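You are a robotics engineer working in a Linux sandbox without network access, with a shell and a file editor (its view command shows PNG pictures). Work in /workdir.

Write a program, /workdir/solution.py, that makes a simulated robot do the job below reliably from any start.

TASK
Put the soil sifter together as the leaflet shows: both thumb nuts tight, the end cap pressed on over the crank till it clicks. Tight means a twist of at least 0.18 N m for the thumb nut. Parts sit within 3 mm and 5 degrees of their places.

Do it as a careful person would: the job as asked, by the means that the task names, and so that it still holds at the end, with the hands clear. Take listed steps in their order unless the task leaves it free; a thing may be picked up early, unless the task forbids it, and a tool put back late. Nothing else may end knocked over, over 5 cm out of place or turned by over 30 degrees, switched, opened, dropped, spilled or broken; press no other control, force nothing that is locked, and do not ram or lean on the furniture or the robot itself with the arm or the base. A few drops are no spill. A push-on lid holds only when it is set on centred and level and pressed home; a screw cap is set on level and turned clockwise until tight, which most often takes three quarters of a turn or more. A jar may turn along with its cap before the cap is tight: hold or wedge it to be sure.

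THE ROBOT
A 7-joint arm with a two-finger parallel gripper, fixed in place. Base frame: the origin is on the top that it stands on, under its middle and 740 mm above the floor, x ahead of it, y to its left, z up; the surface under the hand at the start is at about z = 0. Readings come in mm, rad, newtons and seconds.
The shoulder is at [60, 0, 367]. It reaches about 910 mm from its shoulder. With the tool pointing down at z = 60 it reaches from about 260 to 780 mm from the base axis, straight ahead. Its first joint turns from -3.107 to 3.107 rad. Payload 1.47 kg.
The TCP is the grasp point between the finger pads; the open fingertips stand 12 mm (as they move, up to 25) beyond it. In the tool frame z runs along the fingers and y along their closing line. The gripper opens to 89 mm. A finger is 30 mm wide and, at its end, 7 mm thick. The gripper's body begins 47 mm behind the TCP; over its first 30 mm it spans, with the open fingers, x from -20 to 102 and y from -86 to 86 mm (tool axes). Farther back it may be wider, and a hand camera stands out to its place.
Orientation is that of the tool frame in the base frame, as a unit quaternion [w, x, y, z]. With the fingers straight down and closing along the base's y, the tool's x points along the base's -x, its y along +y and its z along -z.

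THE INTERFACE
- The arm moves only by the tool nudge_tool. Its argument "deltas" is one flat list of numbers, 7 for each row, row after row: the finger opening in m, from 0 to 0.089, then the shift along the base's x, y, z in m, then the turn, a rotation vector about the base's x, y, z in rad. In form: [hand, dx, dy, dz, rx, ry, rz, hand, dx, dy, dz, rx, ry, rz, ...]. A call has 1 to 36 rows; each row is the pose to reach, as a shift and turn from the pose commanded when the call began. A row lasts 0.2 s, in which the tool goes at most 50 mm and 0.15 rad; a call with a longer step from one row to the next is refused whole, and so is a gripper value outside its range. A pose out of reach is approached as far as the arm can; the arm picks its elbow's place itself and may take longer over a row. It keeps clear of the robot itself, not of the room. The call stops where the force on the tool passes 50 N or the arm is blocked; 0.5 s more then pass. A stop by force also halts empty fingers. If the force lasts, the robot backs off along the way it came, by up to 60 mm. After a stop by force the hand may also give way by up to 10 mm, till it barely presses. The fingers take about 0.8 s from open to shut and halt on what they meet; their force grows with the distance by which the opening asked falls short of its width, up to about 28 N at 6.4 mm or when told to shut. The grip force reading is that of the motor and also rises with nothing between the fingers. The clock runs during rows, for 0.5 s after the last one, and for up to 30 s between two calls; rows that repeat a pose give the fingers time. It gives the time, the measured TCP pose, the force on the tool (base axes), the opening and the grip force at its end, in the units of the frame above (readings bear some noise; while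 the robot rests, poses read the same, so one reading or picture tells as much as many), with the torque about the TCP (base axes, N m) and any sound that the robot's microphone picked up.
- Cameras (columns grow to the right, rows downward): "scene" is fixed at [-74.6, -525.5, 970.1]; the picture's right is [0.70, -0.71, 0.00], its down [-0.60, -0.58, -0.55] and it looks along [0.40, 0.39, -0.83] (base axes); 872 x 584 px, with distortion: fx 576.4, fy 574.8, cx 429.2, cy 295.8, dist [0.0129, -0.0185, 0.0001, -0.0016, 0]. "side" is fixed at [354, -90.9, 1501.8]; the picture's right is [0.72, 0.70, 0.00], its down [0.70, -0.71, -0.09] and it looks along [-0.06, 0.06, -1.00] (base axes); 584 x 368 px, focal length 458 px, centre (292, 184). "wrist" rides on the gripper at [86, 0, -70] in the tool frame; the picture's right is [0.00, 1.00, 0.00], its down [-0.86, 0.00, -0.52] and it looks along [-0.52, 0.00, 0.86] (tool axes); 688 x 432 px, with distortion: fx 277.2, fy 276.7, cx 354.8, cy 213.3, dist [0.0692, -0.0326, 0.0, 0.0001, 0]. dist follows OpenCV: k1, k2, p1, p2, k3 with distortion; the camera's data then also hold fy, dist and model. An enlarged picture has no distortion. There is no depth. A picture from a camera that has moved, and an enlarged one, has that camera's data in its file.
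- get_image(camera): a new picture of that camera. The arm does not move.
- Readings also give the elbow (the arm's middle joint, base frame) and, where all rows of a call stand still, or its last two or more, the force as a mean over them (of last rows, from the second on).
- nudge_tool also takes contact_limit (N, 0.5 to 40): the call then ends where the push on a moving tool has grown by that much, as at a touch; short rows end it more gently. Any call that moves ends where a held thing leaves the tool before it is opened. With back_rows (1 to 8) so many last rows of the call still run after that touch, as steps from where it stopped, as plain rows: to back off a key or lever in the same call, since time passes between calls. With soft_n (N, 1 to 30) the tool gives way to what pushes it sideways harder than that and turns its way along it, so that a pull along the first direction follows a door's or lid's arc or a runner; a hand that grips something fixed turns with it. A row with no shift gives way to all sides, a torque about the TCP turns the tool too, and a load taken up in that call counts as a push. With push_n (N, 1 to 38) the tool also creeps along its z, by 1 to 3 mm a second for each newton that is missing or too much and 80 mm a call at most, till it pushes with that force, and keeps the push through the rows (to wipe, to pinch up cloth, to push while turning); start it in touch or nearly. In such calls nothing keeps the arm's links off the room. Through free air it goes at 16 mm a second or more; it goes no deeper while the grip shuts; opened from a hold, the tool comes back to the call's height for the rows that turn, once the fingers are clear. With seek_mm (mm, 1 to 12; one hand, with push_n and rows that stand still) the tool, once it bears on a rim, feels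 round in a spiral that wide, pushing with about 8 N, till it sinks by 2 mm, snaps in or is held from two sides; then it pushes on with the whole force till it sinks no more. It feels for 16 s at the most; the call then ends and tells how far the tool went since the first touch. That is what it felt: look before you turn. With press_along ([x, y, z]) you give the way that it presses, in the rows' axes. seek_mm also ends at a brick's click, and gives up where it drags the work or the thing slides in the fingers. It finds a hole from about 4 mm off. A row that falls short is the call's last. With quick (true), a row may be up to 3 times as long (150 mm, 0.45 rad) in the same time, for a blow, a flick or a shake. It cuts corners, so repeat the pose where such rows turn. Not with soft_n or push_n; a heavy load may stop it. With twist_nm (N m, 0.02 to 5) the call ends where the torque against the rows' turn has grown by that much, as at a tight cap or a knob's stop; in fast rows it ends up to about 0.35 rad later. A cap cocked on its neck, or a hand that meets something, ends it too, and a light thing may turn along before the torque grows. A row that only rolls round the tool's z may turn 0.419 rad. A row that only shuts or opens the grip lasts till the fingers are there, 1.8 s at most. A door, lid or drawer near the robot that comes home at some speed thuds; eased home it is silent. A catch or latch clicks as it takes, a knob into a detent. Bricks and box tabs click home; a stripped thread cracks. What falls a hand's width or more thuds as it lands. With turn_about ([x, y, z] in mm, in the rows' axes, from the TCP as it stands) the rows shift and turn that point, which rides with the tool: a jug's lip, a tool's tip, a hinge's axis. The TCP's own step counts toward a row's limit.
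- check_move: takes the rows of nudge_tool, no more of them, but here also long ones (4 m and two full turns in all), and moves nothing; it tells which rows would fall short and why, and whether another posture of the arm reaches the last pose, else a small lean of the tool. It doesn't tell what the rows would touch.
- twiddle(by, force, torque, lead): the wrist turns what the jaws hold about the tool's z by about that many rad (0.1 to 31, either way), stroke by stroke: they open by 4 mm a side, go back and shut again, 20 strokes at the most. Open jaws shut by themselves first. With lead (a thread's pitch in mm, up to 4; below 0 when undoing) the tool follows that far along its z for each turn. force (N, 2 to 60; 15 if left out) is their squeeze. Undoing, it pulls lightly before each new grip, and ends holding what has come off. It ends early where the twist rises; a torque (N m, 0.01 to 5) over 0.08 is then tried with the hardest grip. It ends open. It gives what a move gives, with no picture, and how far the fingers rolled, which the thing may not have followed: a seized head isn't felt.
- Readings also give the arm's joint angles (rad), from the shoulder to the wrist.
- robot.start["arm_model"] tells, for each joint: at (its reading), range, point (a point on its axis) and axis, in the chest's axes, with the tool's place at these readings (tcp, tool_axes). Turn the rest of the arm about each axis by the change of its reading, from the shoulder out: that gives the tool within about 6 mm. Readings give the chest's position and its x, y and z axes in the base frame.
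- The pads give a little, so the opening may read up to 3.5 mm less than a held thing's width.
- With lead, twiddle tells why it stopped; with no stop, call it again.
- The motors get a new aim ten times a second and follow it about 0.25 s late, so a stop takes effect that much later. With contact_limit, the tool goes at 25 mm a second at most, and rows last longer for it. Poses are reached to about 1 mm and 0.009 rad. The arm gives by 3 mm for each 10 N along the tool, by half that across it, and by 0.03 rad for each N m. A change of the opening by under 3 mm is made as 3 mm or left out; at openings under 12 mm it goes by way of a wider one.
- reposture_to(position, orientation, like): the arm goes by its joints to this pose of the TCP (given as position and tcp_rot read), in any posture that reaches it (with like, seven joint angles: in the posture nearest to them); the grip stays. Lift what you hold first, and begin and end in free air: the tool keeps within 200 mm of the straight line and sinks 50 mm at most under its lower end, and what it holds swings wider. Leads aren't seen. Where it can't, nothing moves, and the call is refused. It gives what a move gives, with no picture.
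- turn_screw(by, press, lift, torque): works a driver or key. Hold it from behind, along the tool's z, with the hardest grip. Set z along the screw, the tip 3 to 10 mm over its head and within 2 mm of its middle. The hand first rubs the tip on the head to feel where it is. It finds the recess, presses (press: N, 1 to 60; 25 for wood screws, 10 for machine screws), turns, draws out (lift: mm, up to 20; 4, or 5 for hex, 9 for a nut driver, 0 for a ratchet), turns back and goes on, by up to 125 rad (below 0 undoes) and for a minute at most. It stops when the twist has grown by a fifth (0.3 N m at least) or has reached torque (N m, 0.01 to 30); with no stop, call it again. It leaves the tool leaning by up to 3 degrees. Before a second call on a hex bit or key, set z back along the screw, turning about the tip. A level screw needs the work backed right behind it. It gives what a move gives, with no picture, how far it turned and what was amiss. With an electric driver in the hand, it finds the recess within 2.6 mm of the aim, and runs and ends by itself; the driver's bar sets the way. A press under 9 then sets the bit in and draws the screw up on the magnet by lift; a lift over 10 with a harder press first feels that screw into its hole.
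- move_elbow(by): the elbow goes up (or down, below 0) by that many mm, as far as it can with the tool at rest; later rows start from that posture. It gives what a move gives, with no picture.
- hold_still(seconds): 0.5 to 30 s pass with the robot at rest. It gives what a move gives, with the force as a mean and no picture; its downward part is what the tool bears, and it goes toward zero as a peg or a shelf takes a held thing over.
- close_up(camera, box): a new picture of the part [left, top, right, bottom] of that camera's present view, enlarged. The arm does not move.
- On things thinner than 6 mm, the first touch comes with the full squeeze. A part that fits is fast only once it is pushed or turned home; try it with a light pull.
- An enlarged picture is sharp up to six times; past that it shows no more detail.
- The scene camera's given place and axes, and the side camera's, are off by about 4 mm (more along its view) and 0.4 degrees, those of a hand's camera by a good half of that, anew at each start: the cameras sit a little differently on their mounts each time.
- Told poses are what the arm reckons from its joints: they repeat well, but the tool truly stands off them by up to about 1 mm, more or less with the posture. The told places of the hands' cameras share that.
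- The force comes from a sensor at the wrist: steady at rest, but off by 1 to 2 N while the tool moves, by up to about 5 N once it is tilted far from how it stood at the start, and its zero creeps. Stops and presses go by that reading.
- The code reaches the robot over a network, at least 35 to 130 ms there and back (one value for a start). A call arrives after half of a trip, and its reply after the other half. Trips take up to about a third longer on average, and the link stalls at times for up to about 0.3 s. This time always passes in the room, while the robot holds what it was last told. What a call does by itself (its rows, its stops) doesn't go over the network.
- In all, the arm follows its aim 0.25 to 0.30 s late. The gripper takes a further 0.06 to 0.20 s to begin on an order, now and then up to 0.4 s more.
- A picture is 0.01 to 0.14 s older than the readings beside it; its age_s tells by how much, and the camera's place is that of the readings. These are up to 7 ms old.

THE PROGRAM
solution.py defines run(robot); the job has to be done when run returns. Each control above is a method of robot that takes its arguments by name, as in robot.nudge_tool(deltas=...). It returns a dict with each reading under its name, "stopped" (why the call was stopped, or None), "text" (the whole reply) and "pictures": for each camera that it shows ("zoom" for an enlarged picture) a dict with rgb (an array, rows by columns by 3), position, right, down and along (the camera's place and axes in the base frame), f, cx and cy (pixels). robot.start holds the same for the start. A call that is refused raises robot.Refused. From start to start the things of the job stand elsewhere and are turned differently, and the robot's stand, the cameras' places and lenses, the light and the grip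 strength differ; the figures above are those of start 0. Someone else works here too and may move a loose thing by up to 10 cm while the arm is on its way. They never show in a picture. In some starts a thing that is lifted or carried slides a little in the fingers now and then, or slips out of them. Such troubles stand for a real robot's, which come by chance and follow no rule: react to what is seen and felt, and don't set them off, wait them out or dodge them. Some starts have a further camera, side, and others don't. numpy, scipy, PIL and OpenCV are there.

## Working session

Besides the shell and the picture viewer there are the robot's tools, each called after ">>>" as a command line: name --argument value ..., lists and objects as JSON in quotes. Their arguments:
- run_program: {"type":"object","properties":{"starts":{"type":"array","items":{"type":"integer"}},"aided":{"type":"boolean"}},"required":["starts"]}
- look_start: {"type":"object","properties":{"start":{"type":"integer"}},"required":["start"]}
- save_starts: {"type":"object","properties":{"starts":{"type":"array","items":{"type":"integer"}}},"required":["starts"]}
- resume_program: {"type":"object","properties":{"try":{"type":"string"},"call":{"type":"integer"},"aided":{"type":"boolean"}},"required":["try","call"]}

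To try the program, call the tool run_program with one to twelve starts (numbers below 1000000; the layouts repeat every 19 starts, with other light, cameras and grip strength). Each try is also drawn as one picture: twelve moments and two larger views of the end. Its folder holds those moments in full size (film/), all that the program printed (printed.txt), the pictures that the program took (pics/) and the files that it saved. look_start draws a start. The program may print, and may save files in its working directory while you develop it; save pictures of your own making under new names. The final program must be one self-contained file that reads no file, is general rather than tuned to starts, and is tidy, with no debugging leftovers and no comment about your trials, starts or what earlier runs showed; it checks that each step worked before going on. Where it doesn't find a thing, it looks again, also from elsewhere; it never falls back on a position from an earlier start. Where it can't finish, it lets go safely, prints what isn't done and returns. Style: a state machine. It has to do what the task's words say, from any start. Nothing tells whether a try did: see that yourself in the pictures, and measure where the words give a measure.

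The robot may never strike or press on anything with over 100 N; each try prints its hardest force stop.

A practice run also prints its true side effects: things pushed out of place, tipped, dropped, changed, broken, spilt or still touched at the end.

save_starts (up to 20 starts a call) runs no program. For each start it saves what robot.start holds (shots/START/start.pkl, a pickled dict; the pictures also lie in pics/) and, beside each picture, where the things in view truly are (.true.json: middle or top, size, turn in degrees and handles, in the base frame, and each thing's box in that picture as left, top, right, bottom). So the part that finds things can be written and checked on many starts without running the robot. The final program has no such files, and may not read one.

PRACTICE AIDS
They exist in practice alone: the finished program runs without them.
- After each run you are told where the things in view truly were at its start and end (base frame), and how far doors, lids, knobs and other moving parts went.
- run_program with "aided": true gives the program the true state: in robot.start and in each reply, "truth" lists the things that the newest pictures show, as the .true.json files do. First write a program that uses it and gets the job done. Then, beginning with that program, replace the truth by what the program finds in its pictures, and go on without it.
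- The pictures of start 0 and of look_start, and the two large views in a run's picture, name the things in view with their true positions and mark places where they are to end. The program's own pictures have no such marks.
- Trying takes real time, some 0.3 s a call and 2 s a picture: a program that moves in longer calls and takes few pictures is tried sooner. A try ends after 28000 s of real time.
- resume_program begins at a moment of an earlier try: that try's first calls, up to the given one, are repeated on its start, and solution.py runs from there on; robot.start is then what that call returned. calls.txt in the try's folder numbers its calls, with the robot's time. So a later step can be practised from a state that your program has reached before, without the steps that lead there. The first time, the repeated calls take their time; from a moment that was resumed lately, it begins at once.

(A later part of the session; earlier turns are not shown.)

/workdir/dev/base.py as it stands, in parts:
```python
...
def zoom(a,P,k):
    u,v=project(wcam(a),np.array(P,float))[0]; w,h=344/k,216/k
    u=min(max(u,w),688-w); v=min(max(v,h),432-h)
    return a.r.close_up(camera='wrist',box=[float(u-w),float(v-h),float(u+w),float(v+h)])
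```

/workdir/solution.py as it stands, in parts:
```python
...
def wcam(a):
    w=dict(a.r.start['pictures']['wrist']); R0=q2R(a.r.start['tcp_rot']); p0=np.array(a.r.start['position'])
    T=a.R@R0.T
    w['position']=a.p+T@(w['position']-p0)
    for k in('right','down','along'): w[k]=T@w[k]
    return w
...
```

View /tmp/a.png

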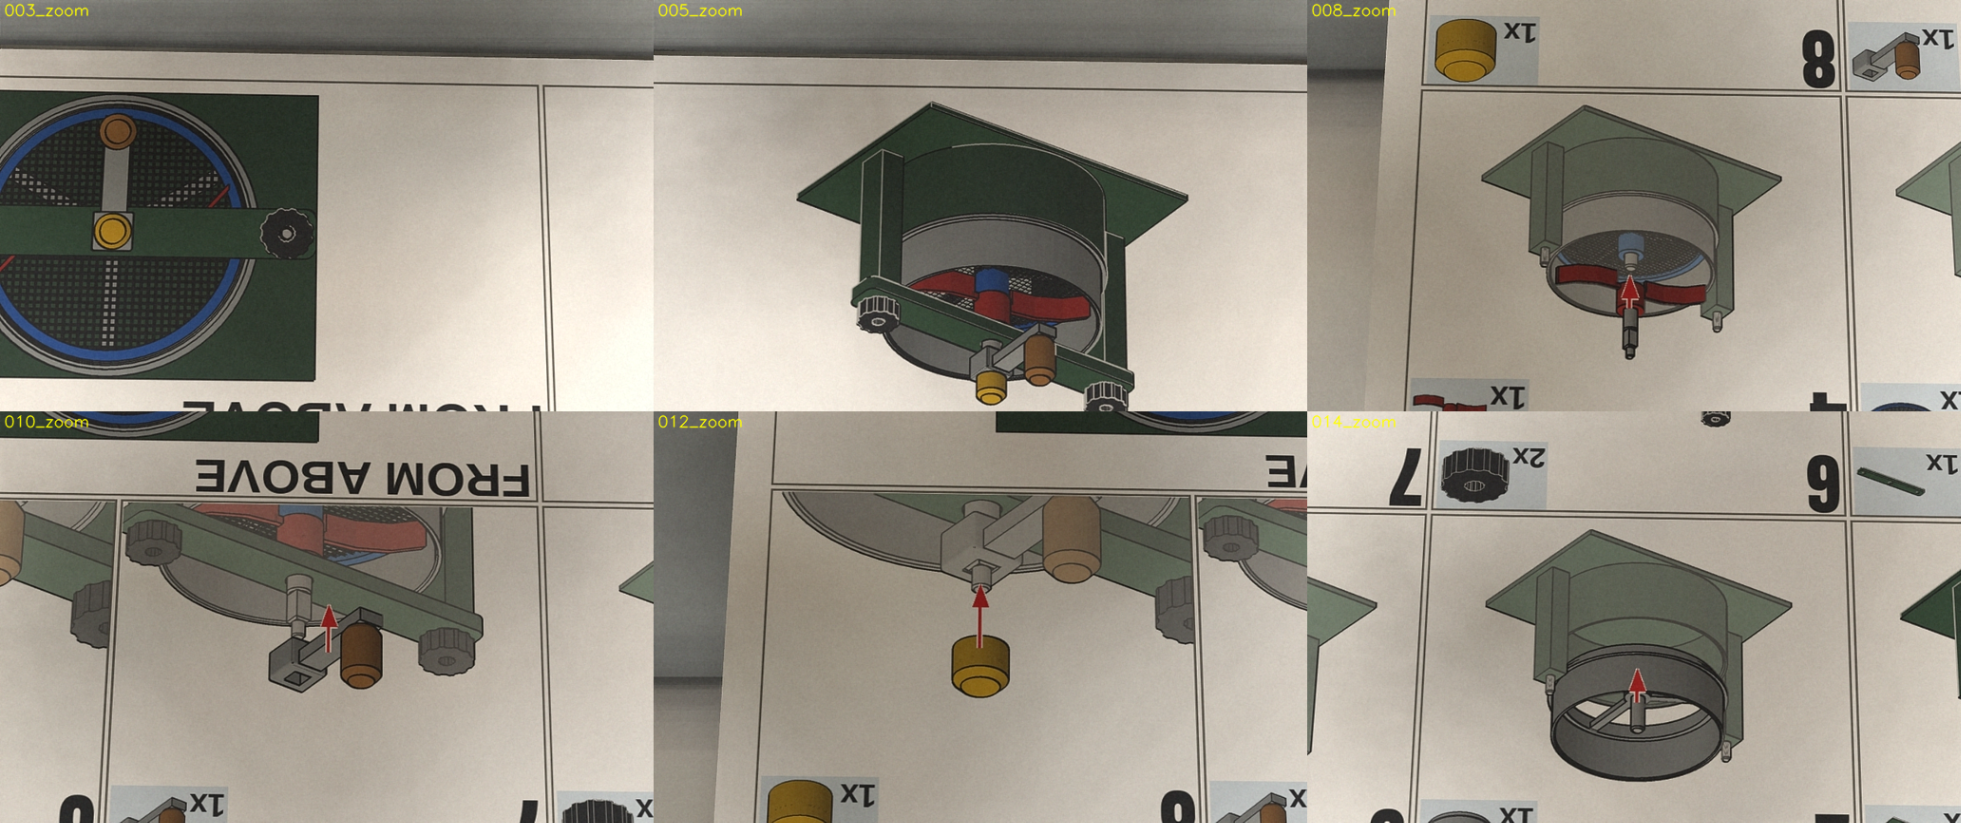

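View /tmp/b.png

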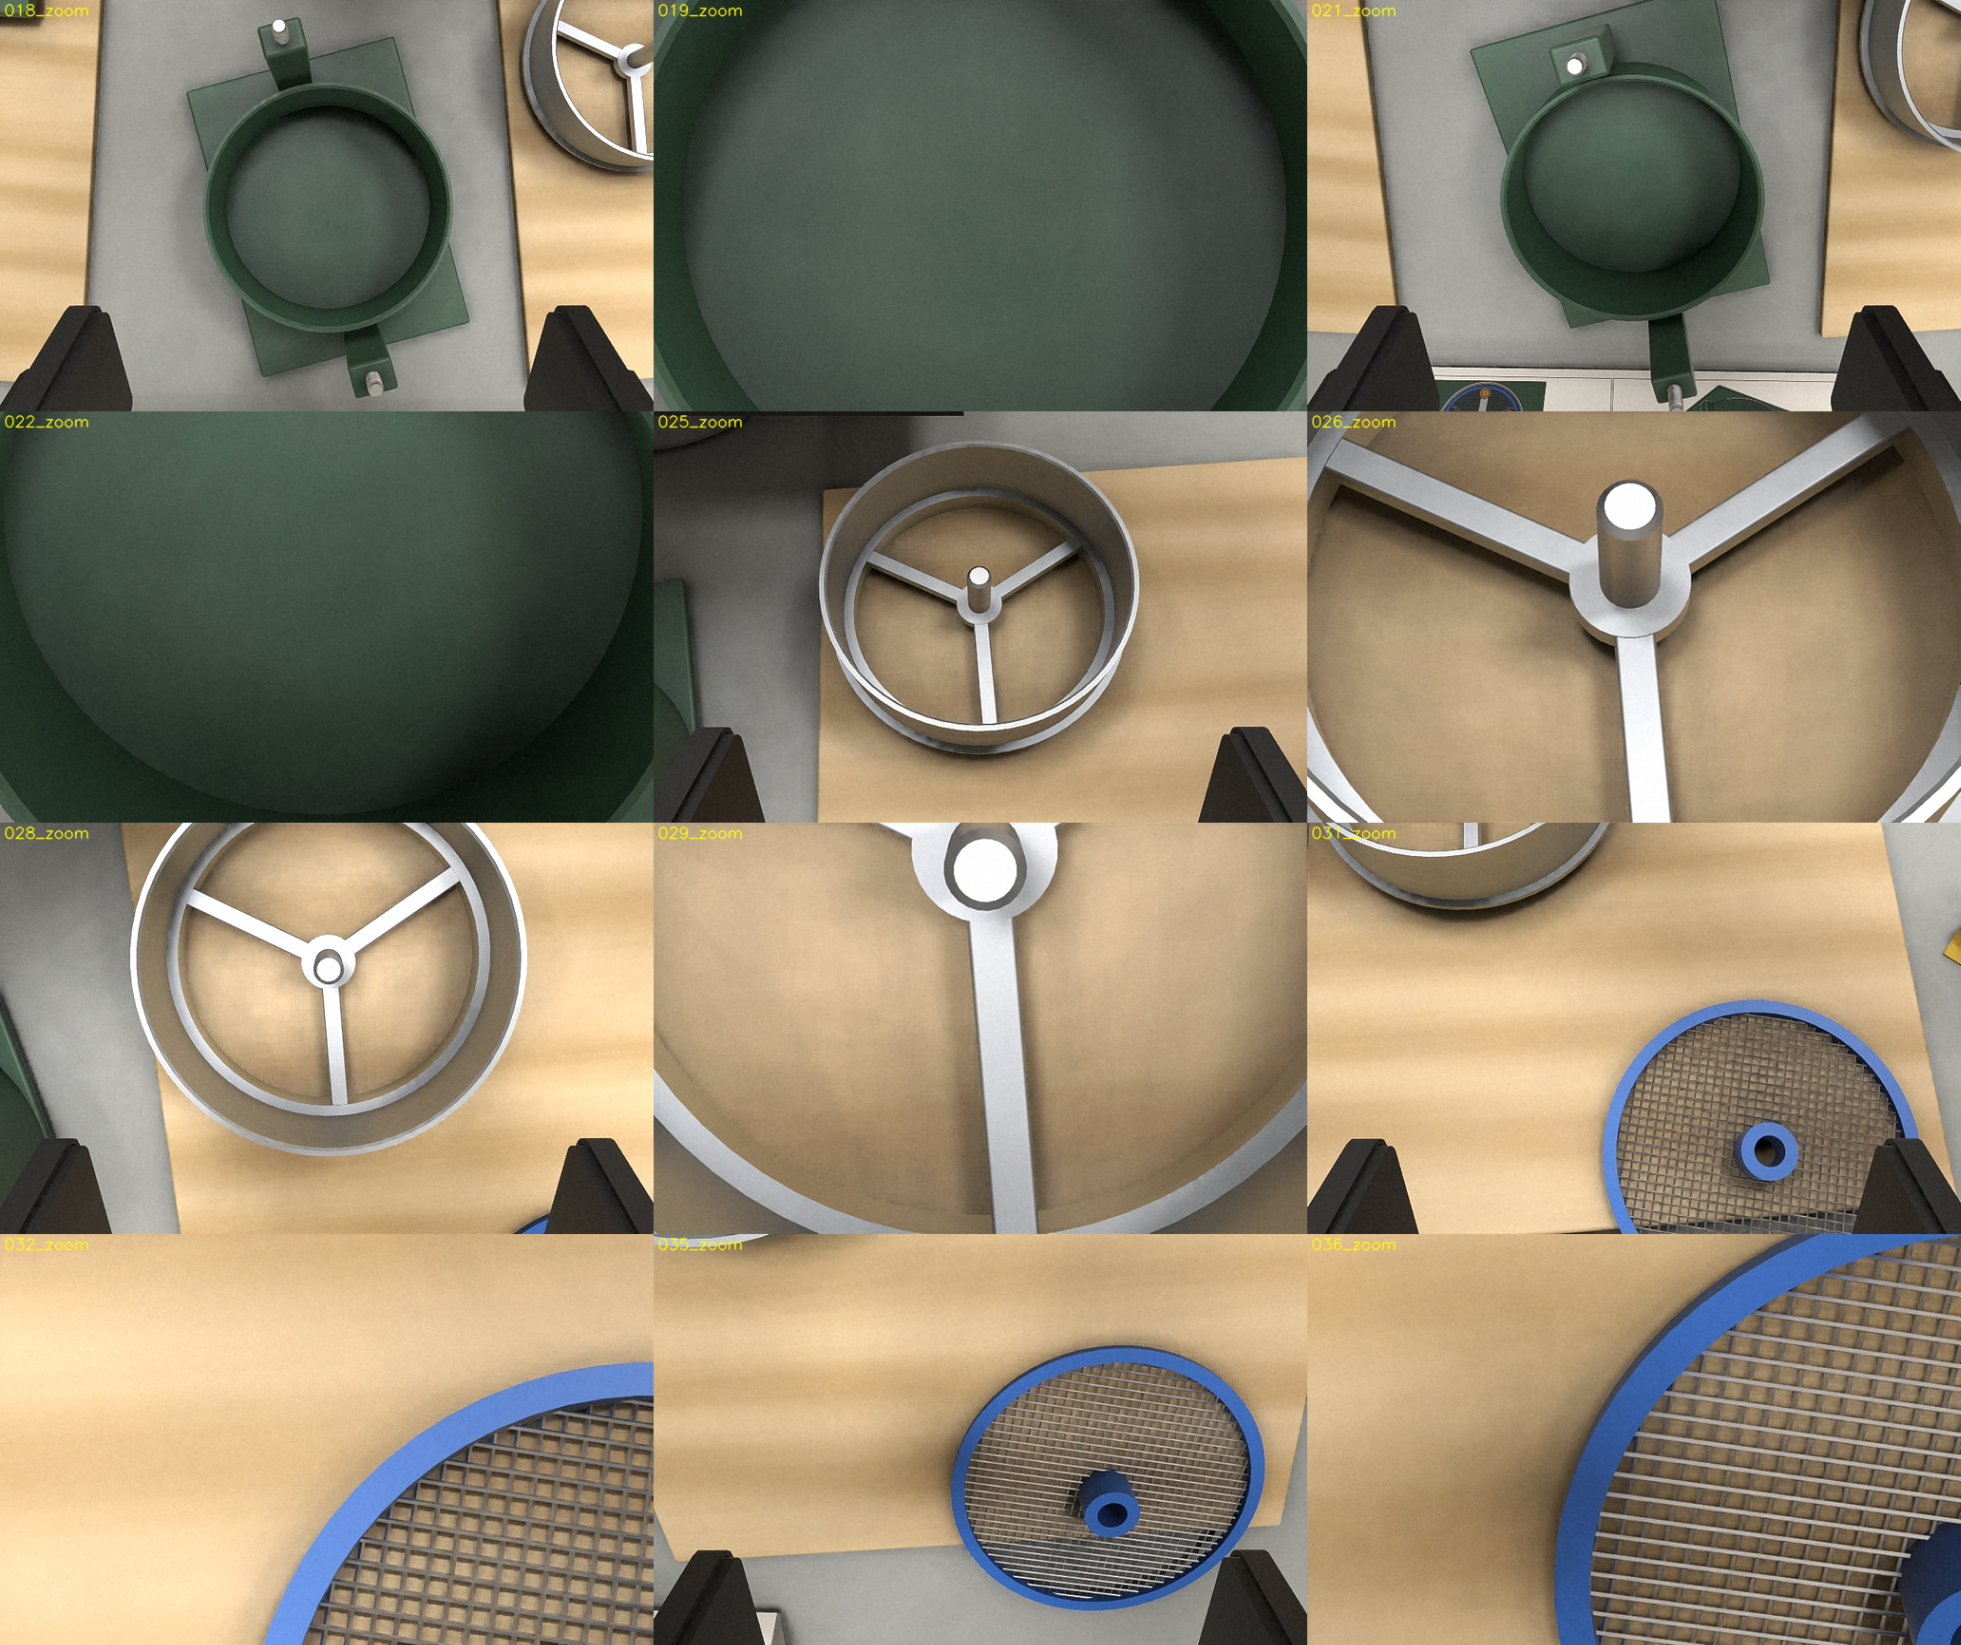

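View /tmp/c.png

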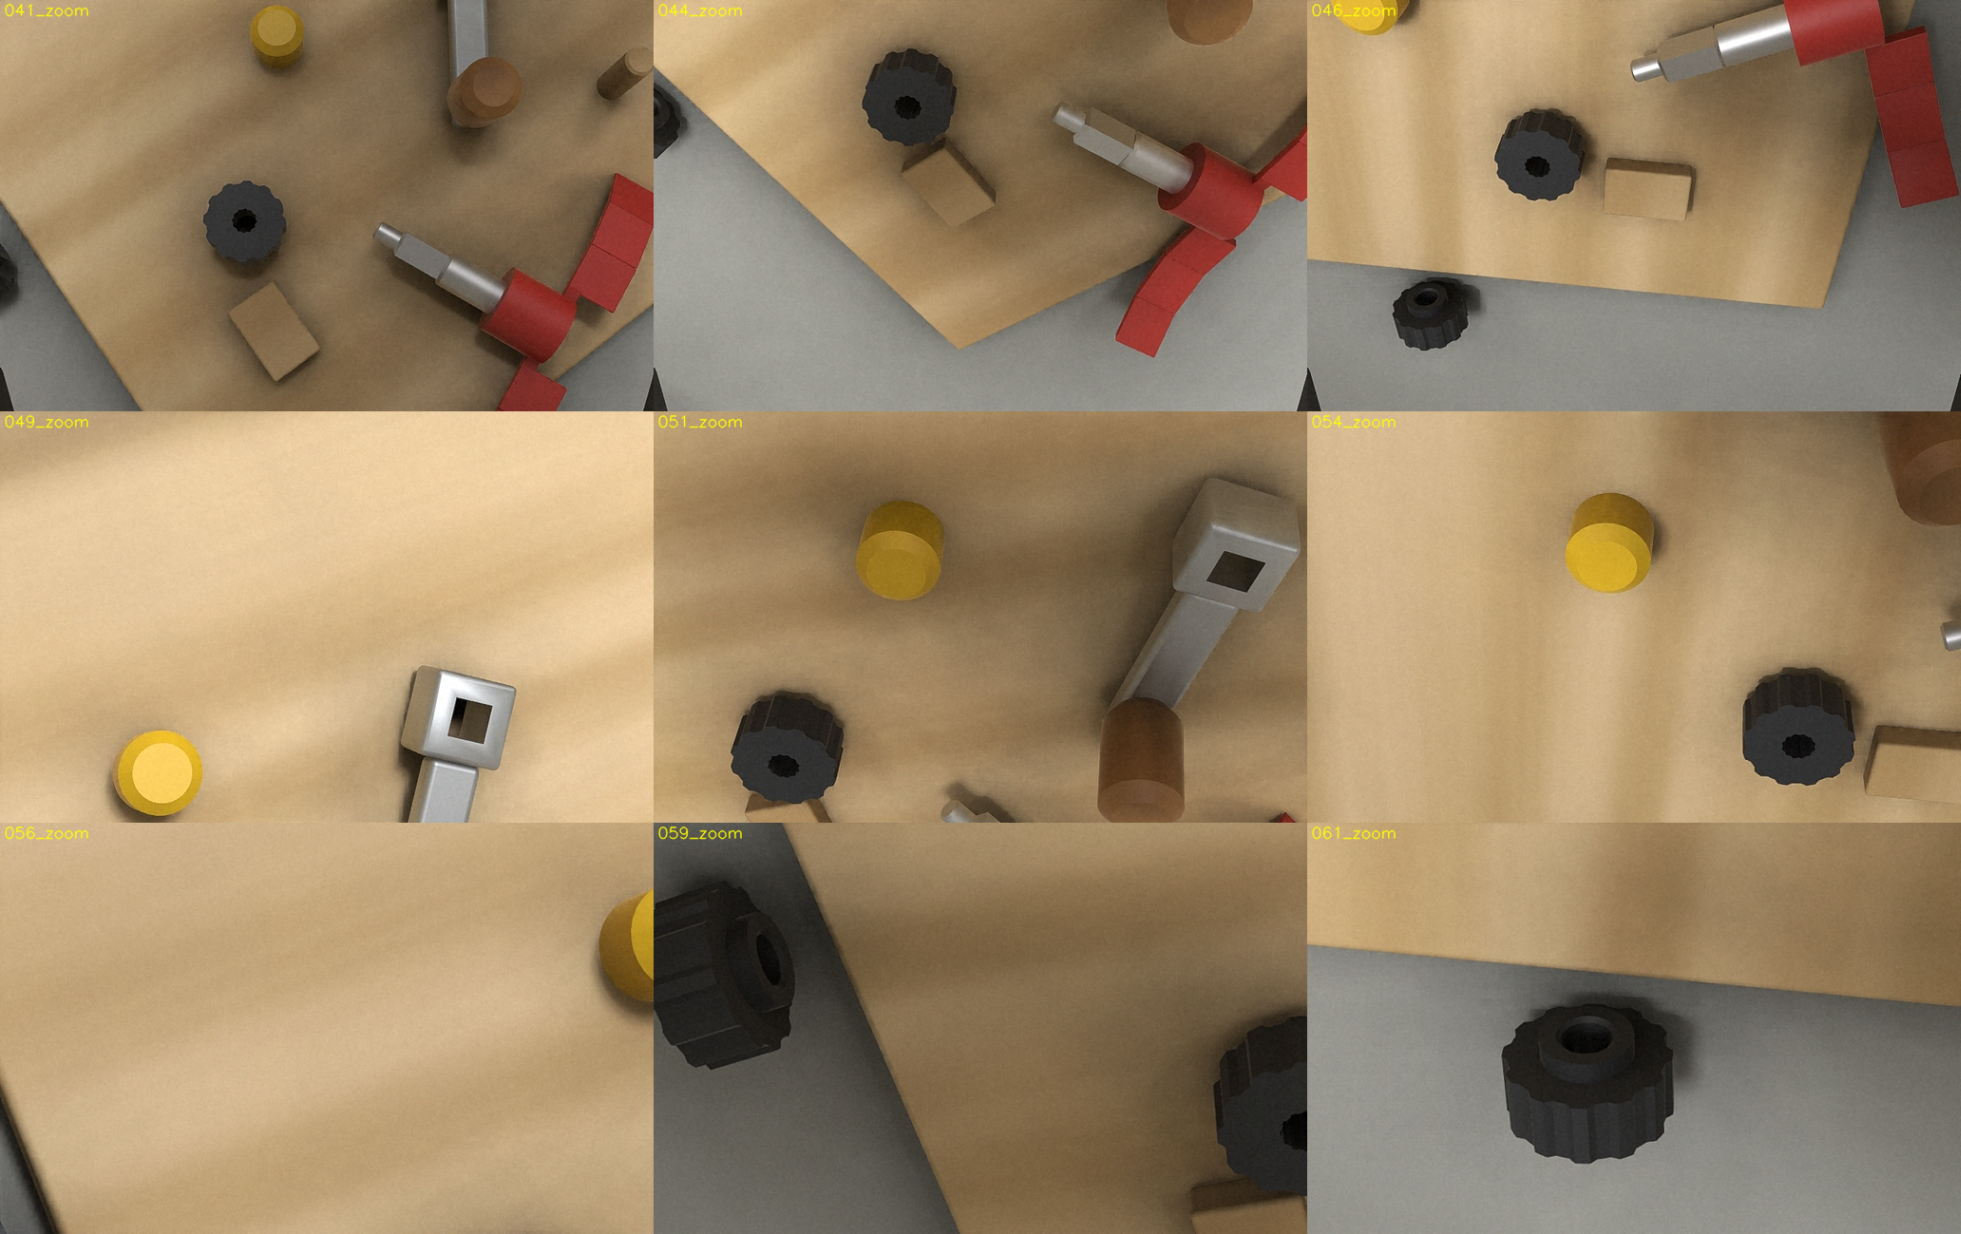

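View /tmp/d.png

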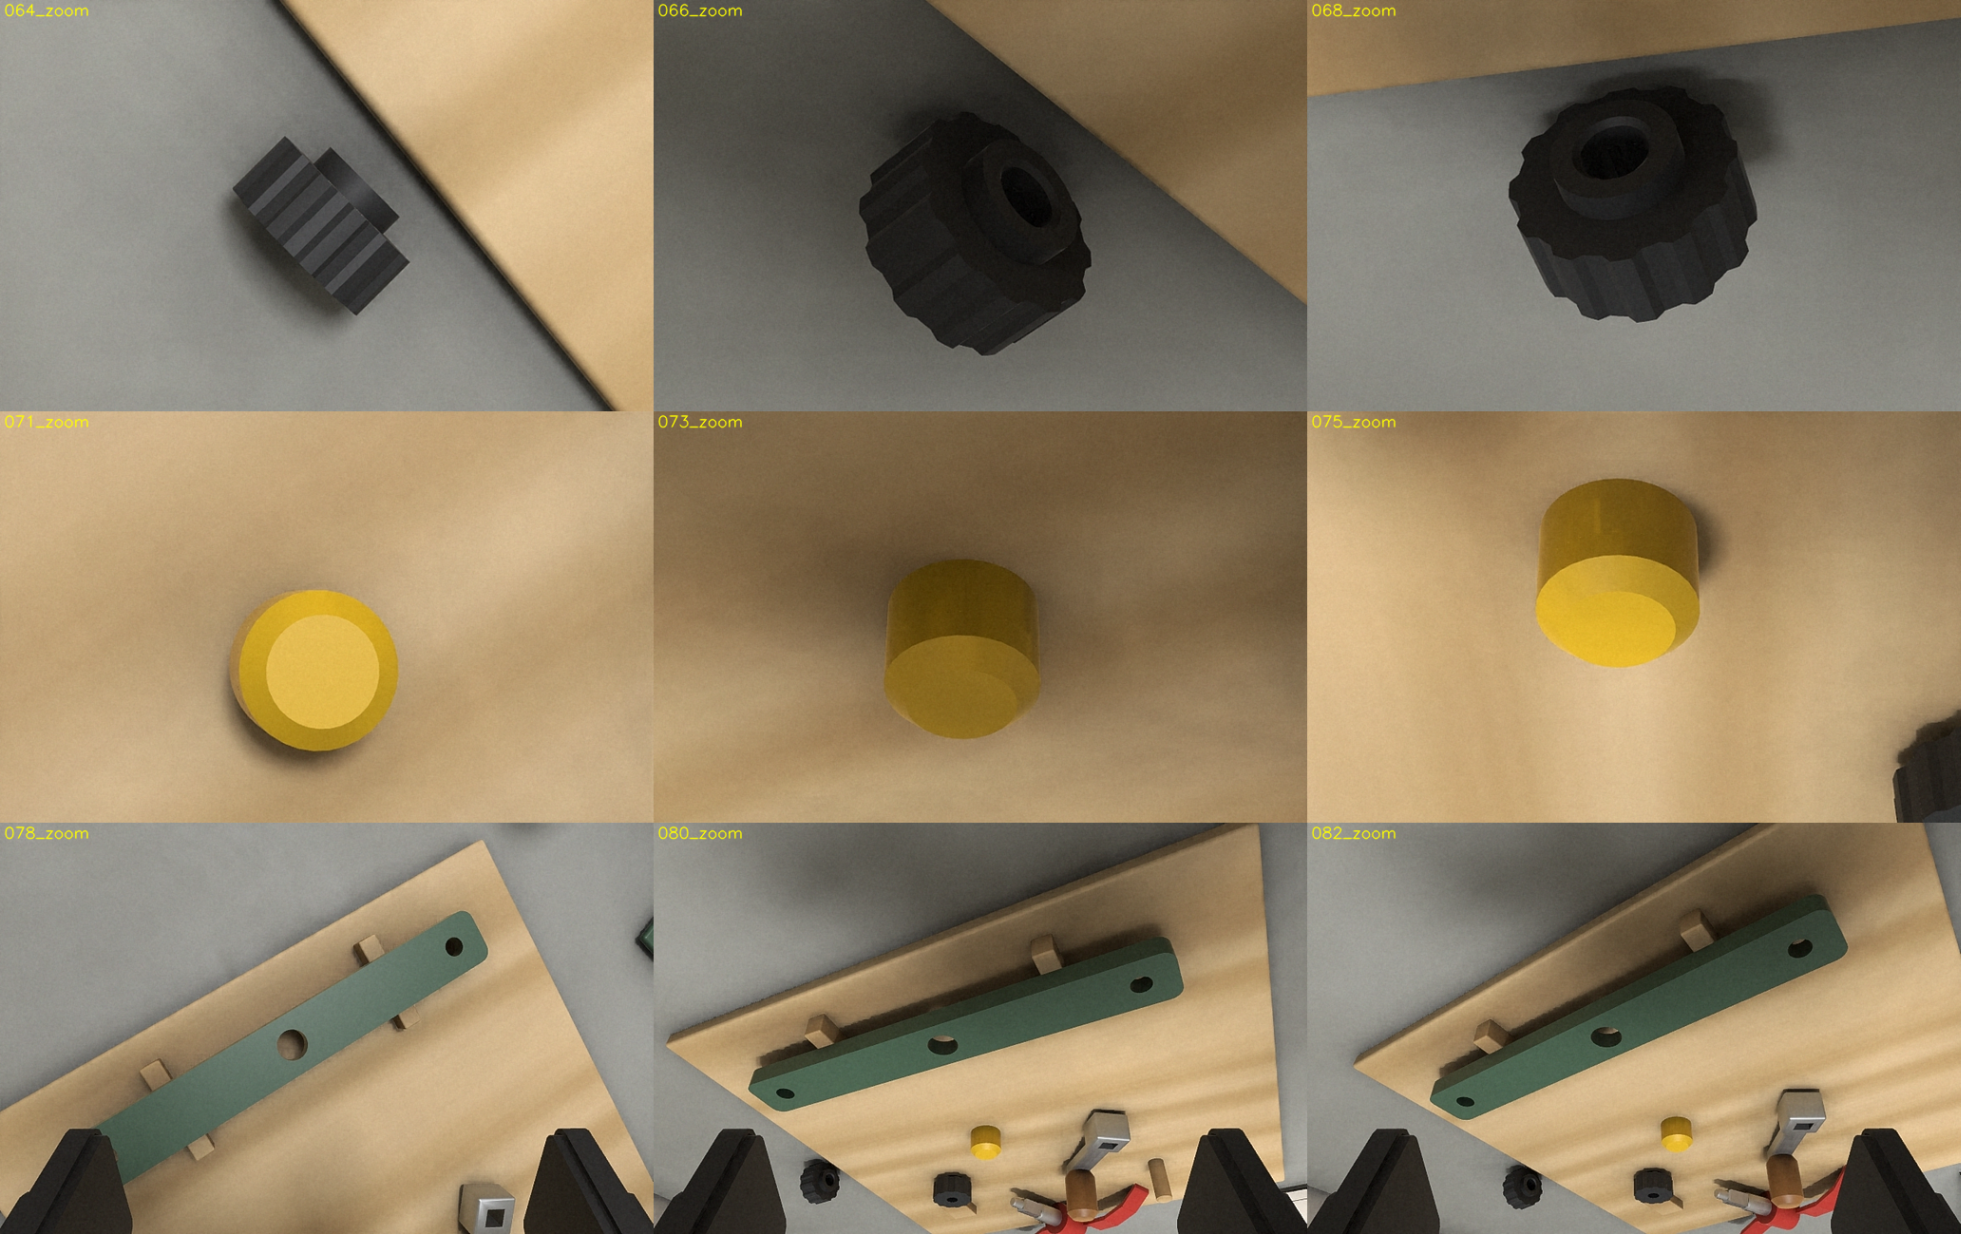

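```bash
cd /workdir; cat > dev/pic.py <<'EOF'
import json,cv2,numpy as np,sys
sys.path.insert(0,'/workdir/dev')
from base import project
def load(f):
    f=f.replace('.png','').replace('.json','')
    c=json.load(open(f+'.json'))
    for k in('position','right','down','along'): c[k]=np.array(c[k])
    c['rgb']=cv2.imread(f+'.png')[:,:,::-1].copy(); c['name']=f
    return c
def ray(c,u,v):
    x=(u-c['cx'])/c['f']; y=(v-c['cy'])/c.get('fy',c['f'])
    if 'dist' in c:
        x,y=cv2.undistortPoints(np.array([[[u,v]]],float),np.array([[c['f'],0,c['cx']],[0,c['fy'],c['cy']],[0,0,1]]),np.array(c['dist']))[0,0]
    return c['along']+x*c['right']+y*c['down']
def onz(c,u,v,z):
    d=ray(c,u,v); return c['position']+d*(z-c['position'][2])/d[2]
EOF
python3 - <<'EOF'
import sys,glob; sys.path.insert(0,'dev')
from pic import *
for f in sorted(glob.glob('runs/003_start0/pics/*zoom.png')):
    c=load(f); print(f[-12:],c['position'],c['along'].round(2),round(c['f']),onz(c,344,216,20).round(1))
EOF
```

```text
003_zoom.png [345.5 -62.8 220. ] [ 0.74  0.01 -0.67] 1114 [530.7 -61.4  20. ]
005_zoom.png [345.9  88.  219.9] [ 0.75 -0.   -0.67] 1114 [532.4  87.5  20. ]
008_zoom.png [ 430.8 -162.9  367.8] [ 0.75  0.   -0.67] 1114 [ 754.7 -162.5   20. ]
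010_zoom.png [387.3 -62.1 293.5] [ 0.75 -0.   -0.66] 1114 [642.8 -62.4  20. ]
012_zoom.png [ 388.2 -163.1  294.4] [ 0.75  0.   -0.67] 1114 [ 644.2 -162.6   20. ]
014_zoom.png [430.4  38.  368.1] [ 0.75 -0.   -0.67] 1114 [754.5  37.4  20. ]
018_zoom.png [327.3   6.  399.7] [ 0. -0. -1.] 560 [327.5   5.   20. ]
019_zoom.png [327.3   6.  399.7] [ 0. -0. -1.] 1667 [327.8   4.9  20. ]
021_zoom.png [211.    5.6 361.2] [ 0.37  0.   -0.93] 560 [345.    7.2  20. ]
022_zoom.png [211.    5.6 361.2] [ 0.37  0.   -0.93] 1667 [345.   7.  20.]
025_zoom.png [345.  224.4 308. ] [-0.36  0.   -0.93] 615 [232.2 224.8  20. ]
026_zoom.png [344.9 224.2 307.8] [-0.36  0.   -0.93] 1667 [232.3 224.9  20. ]
028_zoom.png [202.7 223.1 281.5] [ 0.2   0.   -0.98] 615 [254.9 223.5  20. ]
029_zoom.png [202.8 223.  281.6] [ 0.2   0.   -0.98] 1667 [254.9 223.4  20. ]
031_zoom.png [428.2 308.4 277.8] [-0.24  0.   -0.97] 616 [362.8 308.9  20. ]
032_zoom.png [428.1 308.4 277.8] [-0.24  0.   -0.97] 1667 [362.9 308.9  20. ]
035_zoom.png [268.4 308.  236.7] [ 0.48  0.   -0.88] 616 [385.3 308.7  20. ]
036_zoom.png [268.5 307.9 236.7] [ 0.48  0.   -0.88] 1667 [385.4 308.5  20. ]
041_zoom.png [ 383.1 -414.7  300.2] [-0.12  0.13 -0.98] 836 [ 349.5 -376.9   20. ]
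044_zoom.png [ 262.1 -292.8  240.2] [ 0.43 -0.43 -0.79] 836 [ 382.3 -413.2   20. ]
046_zoom.png [ 381.2 -253.4  239.5] [-0.05 -0.61 -0.79] 836 [ 367.4 -422.1   20. ]
049_zoom.png [ 267.5 -383.8  303.9] [ 0.01  0.3  -0.95] 1252 [ 269.8 -295.1   20. ]
051_zoom.png [ 149.4 -260.3  248.4] [ 0.55 -0.26 -0.79] 1252 [ 308.4 -336.3   20. ]
054_zoom.png [ 307.1 -191.7  247.8] [-0.05 -0.61 -0.79] 1252 [ 292.3 -368.2   20. ]
056_zoom.png [ 273.  -494.1  271.6] [ 0.01  0.29 -0.96] 1667 [ 275.5 -416.2   20. ]
059_zoom.png [ 162.7 -382.2  222.4] [ 0.55 -0.26 -0.79] 1667 [ 303.2 -448.1   20. ]
061_zoom.png [ 303.7 -316.2  222.2] [-0.05 -0.61 -0.79] 1667 [ 291.4 -472.3   20. ]
064_zoom.png [ 229.7 -481.   266.7] [ 0.11  0.02 -0.99] 1667 [ 280.9 -485.1   20. ]
066_zoom.png [ 177.9 -377.3  145.8] [ 0.52 -0.54 -0.66] 1667 [ 275.7 -479.    20. ]
068_zoom.png [ 315.1 -344.6  146.1] [-0.16 -0.73 -0.66] 1667 [ 284.5 -482.9   20. ]
071_zoom.png [ 261.2 -366.9  214.8] [ 0.11  0.11 -0.99] 1667 [ 282.5 -344.7   20. ]
073_zoom.png [ 159.3 -259.6  150. ] [ 0.62 -0.42 -0.67] 1667 [ 279.1 -341.    20. ]
075_zoom.png [ 304.4 -207.8  149.9] [-0.08 -0.75 -0.66] 1667 [ 287.9 -353.6   20. ]
078_zoom.png [ 138.6 -339.4  272.2] [ 0.15  0.18 -0.97] 560 [ 177.1 -293.1   20. ]
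080_zoom.png [  10.5 -206.5  192.2] [ 0.66 -0.35 -0.66] 560 [ 181.5 -296.8   20. ]
082_zoom.png [  31.7 -189.7  192.2] [ 0.6  -0.45 -0.66] 560 [ 185.4 -305.9   20. ]
```

View /workdir/runs/003_start0/film.png

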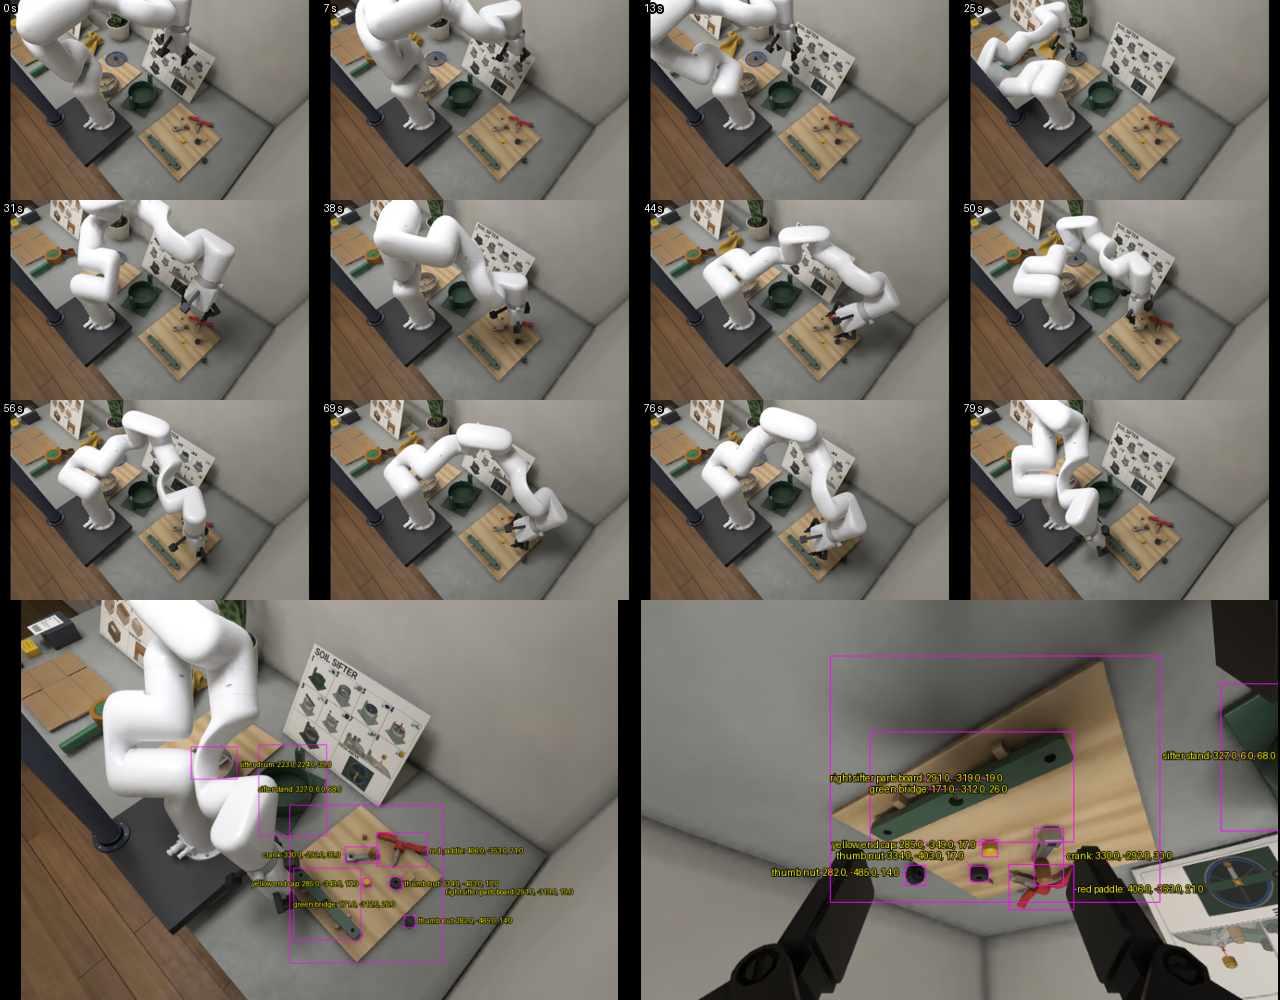

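```bash
cd /workdir; cat > dev/base.py <<'EOF'
import math, time, pickle
import numpy as np, cv2
from scipy.spatial.transform import Rotation as Rot

def q2R(q): return Rot.from_quat([q[1],q[2],q[3],q[0]]).as_matrix()
def R2q(R):
    x,y,z,w=Rot.from_matrix(R).as_quat(); return [float(w),float(x),float(y),float(z)]
def Rz(a): return Rot.from_rotvec([0,0,a]).as_matrix()
def Ry(a): return Rot.from_rotvec([0,a,0]).as_matrix()
def Rx(a): return Rot.from_rotvec([a,0,0]).as_matrix()
DOWN=np.diag([-1.,1,-1])
def short(r):
    return ' | '.join(l for l in r['text'].split('\n') if not l.startswith(('chest','elbow','tcp_rot','joints allow')))
class A:
    def __init__(s,robot):
        s.r=robot; s.g=robot.start['opening']/1000 if robot.start['opening']<88 else 0.089; s.take(robot.start)
    def take(s,r):
        s.last=r; s.p=np.array(r['position'],float); s.R=q2R(r['tcp_rot']); return r
    def go(s,p=None,R=None,g=None,step=40,rstep=0.14,hold=0,**kw):
        p=s.p if p is None else np.array(p,float); R=s.R if R is None else R
        if g is not None: s.g=g/1000
        while True:
            d=p-s.p; rv=Rot.from_matrix(R@s.R.T).as_rotvec()
            n=max(1,math.ceil(np.linalg.norm(d)/step),math.ceil(np.linalg.norm(rv)/rstep))
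            m=min(n,36-hold); rows=[]
            for i in list(range(1,m+1))+[m]*hold: rows+=[s.g,*(d*i/n/1000),*(rv*i/n)]
            s.take(s.r.nudge_tool(deltas=[float(v) for v in rows],**kw))
            if s.last['stopped']:
                print('STOP',s.last['stopped']); return s.last
            if m==n:
                if np.linalg.norm(s.p-p)>4 and not kw: print('SHORT',p,short(s.last))
                return s.last
    def rel(s,d=(0,0,0),rv=(0,0,0),g=None,n=1,hold=0,**kw):
        if g is not None: s.g=g/1000
        rows=[]
        for i in list(range(1,n+1))+[n]*hold: rows+=[s.g,*(np.array(d)*i/n/1000),*(np.array(rv)*i/n)]
        return s.take(s.r.nudge_tool(deltas=[float(v) for v in rows],**kw))
    def repo(s,p,R,like=None):
        kw={} if like is None else dict(like=[float(v) for v in like])
        try: return s.take(s.r.reposture_to(position=[float(v) for v in p],orientation=R2q(R),**kw))
        except s.r.Refused as e: print('REFUSED',e)
CAMP=np.array([86,0,-70.]); CAMA=np.array([-0.5168,0,0.8561])
def look_pose(target,dist,yaw,pitch):
    R=Rz(yaw)@Ry(pitch)@DOWN
    cam=np.array(target,float)-dist*(R@CAMA)
    return cam-R@CAMP,R
def project(cam,P):
    d=np.atleast_2d(P)-cam['position']
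    z=d@cam['along']; x=d@cam['right']/z; y=d@cam['down']/z
    if 'dist' in cam:
        k1,k2,p1,p2,k3=cam['dist']; r2=x*x+y*y; k=1+k1*r2+k2*r2*r2+k3*r2**3
        x,y=x*k+2*p1*x*y+p2*(r2+2*x*x),y*k+p1*(r2+2*y*y)+2*p2*x*y
    return np.stack([cam['f']*x+cam['cx'],cam.get('fy',cam['f'])*y+cam['cy']],1)
def wcam(a):
    w=dict(a.r.start['pictures']['wrist']); R0=q2R(a.r.start['tcp_rot']); p0=np.array(a.r.start['position'])
    T=a.R@R0.T
    w['position']=a.p+T@(w['position']-p0)
    for k in('right','down','along'): w[k]=T@w[k]
    return w
def zoom(a,P,k,cam='wrist'):
    c=wcam(a) if cam=='wrist' else a.r.start['pictures'][cam]; H,W=c['rgb'].shape[:2]
    u,v=project(c,np.array(P,float))[0]; w,h=W/2/k,H/2/k
    u=min(max(u,w),W-w); v=min(max(v,h),H-h)
    return a.r.close_up(camera=cam,box=[float(u-w),float(v-h),float(u+w),float(v+h)])
EOF
cat > dev/ex3.py <<'EOF'
def run(robot):
    a=A(robot); log=[]
    c=robot.start['pictures']['scene']['position']
    p=np.array([400,-60,220.]); v=p+[0,0,60]-c; v/=np.linalg.norm(v)
    z=np.array([0,0,-1.]); z-=v*(z@v); z/=np.linalg.norm(z)
    h=np.cross(v,z)
    R1=np.stack([np.cross(v,z),v,z],1)
    if R1[0,0]>0: R1=R1@Rz(math.pi)
    a.go(p+[0,0,40],R1)
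    for ang in (0,1.5708,):
        R=R1@Rz(ang); a.go(p+[0,0,40],R)
        for g in (89,30,0):
            r=a.go(g=g,hold=2); print(short(r))
            log.append((a.p,a.R,r['opening']))
            zoom(a,a.p-a.R[:,2]*120,2.2,'scene'); zoom(a,a.p-a.R[:,2]*20,5,'scene'); robot.get_image(camera='wrist')
    pickle.dump(log,open('log.pkl','wb'))
    a.go([400,-280,260],Rz(-1.57)@DOWN,g=89)
    print(robot.check_move(deltas=[0.089,-0.3,0.2,0,0,0,0, 0.089,-0.3,0.2,-0.2,0,0,0,0.089,0.6,0,0,0,0,0]))
    a.go([480,-480,200],Rz(-1.57)@DOWN,g=89)
    a.go([540,-480,60])
    for g in (89,70,50,30,20,12,0):
        a.go([540,-480,40],g=g,hold=2); o=a.last['opening']
        r=a.go([540,-480,0],step=2,contact_limit=3); r2=robot.hold_still(seconds=0.5); print(g,o,short(r),'\n',short(r2))
    a.go([540,-480,100])
EOF
cat dev/base.py dev/ex3.py > solution.py
```

```text
(no output)
```

>>> run_program --starts '[7]'

```text
start 7: the program ran to its end; ended at 128 s after 105 calls; force stops 0; side effects: none; picture: runs/004_start7/film.png
truly, at the start (base frame, mm): sifter stand middle [335.0, -116.0, 68.0], turned 83.0 degrees; sifter drum middle [222.0, 111.0, 35.0], turned -89.0 degrees; blue mesh middle [460.0, 230.0, 18.0], turned -118.0 degrees; red paddle middle [406.0, -412.0, 52.0], turned -16.0 degrees; green bridge middle [179.0, -407.0, 26.0], turned -92.0 degrees; crank middle [324.0, -487.0, 30.0], turned -173.0 degrees; thumb nut middle [311.0, -410.0, 17.0], turned 176.0 degrees; thumb nut middle [443.0, -567.0, 17.0], turned -4.0 degrees; yellow end cap middle [285.0, -542.0, 17.0], turned -34.0 degrees; sifter leaflet middle [593.0, -139.0, 133.0], turned -91.0 degrees; left sifter parts board middle [293.0, 173.0, 5.0], turned -89.0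 degrees
truly, at the end (base frame, mm): sifter stand middle [335.0, -116.0, 68.0], turned 83.0 degrees; sifter drum middle [222.0, 111.0, 35.0], turned -89.0 degrees; blue mesh middle [460.0, 230.0, 18.0], turned -118.0 degrees; red paddle middle [406.0, -412.0, 52.0], turned -16.0 degrees; green bridge middle [179.0, -407.0, 26.0], turned -92.0 degrees; crank middle [324.0, -487.0, 30.0], turned -173.0 degrees; thumb nut middle [311.0, -410.0, 17.0], turned 176.0 degrees; thumb nut middle [443.0, -567.0, 17.0], turned -4.0 degrees; yellow end cap middle [285.0, -542.0, 17.0], turned -34.0 degrees; right sifter parts board middle [299.0, -412.0, 19.0], turned -92.0 degrees; sifter leaflet middle [598.0, -140.0, 133.0], turned -90.0 degrees
force: [0.1, 0.2, 0.3] | mean force: [-0.11, 0.21, 0.29] | wrist_torque: [-0.05, 0.02, 0.0] | opening: 19.5 | grasp_force: 0.0 | joint angles: [-0.143, 1.602, -1.374, 1.119, 1.534, 1.518, 3.065]
SHORT [ 540. -480.   40.] t: 120.5 | position: [538.0, -430.3, 33.0] | ft_force: [0.0, 0.3, 0.0] | wrist_torque: [-0.05, 0.01, -0.01] | opening: 11.5 | grasp_force: 0.1 | joint angles: [-0.152, 1.6, -1.372, 1.112, 1.538, 1.515, 3.061] | out of reach, approached as far as the arm can: row 1 (row 1: joint 7 at its end (1 is at the shoulder); short by 24.0 mm and 0.0 rad)
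12 11.5 t: 122.0 | position: [539.0, -433.7, 29.7] | ft_force: [-0.1, 0.3, 0.0] | wrist_torque: [-0.04, 0.0, 0.0] | opening: 11.5 | grasp_force: 0.0 | joint angles: [-0.173, 1.606, -1.368, 1.08, 1.534, 1.51, 3.063] | out of reach, approached as far as the arm can: row 4 (row 4: joint 7 at its end (1 is at the shoulder); short by 3.0 mm and 0.0 rad) 
 t: 123.1 | position: [538.8, -433.9, 29.7] | ft_force: [-0.1, 0.3, 0.0] | mean force: [-0.18, 0.15, 0.23] | wrist_torque: [-0.04, -0.02, 0.0] | opening: 11.5 | grasp_force: 0.0 | joint angles: [-0.171, 1.606, -1.368, 1.082, 1.534, 1.51, 3.063]
SHORT [ 540. -480.   40.] t: 124.5 | position: [539.9, -437.4, 30.8] | ft_force: [0.0, 0.2, 0.0] | wrist_torque: [-0.03, 0.0, 0.0] | opening: 0.0 | grasp_force: 22.9 | joint angles: [-0.188, 1.606, -1.368, 1.056, 1.531, 1.511, 3.07] | out of reach, approached as far as the arm can: row 1 (row 1: joint 7 at its end (1 is at the shoulder); short by 20.0 mm and 0.0 rad)
0 0.0 t: 126.1 | position: [539.4, -442.5, 26.2] | ft_force: [0.0, 0.1, 0.4] | wrist_torque: [-0.03, 0.0, 0.0] | opening: 0.0 | grasp_force: 22.9 | joint angles: [-0.206, 1.658, -1.442, 1.026, 1.609, 1.548, 3.068] | out of reach, approached as far as the arm can: row 5 (row 5: joint 7 at its end (1 is at the shoulder); short by 3.0 mm and 0.0 rad) 
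 t: 127.2 | position: [539.6, -442.4, 26.4] | ft_force: [0.2, -0.1, 0.0] | mean force: [0.03, 0.13, 0.3] | wrist_torque: [0.01, 0.03, 0.0] | opening: 0.0 | grasp_force: 22.7 | joint angles: [-0.204, 1.658, -1.442, 1.026, 1.609, 1.548, 3.068]
SHORT [ 540. -480.  100.] t: 128.0 | position: [539.9, -447.6, 38.9] | ft_force: [0.2, 0.2, 0.4] | wrist_torque: [-0.04, 0.05, 0.02] | opening: 0.0 | grasp_force: 22.8 | joint angles: [-0.223, 1.606, -1.388, 1.018, 1.541, 1.527, 3.056] | out of reach, approached as far as the arm can: row 1 (row 1: joint 7 at its end (1 is at the shoulder); short by 14.0 mm and 0.0 rad)
```

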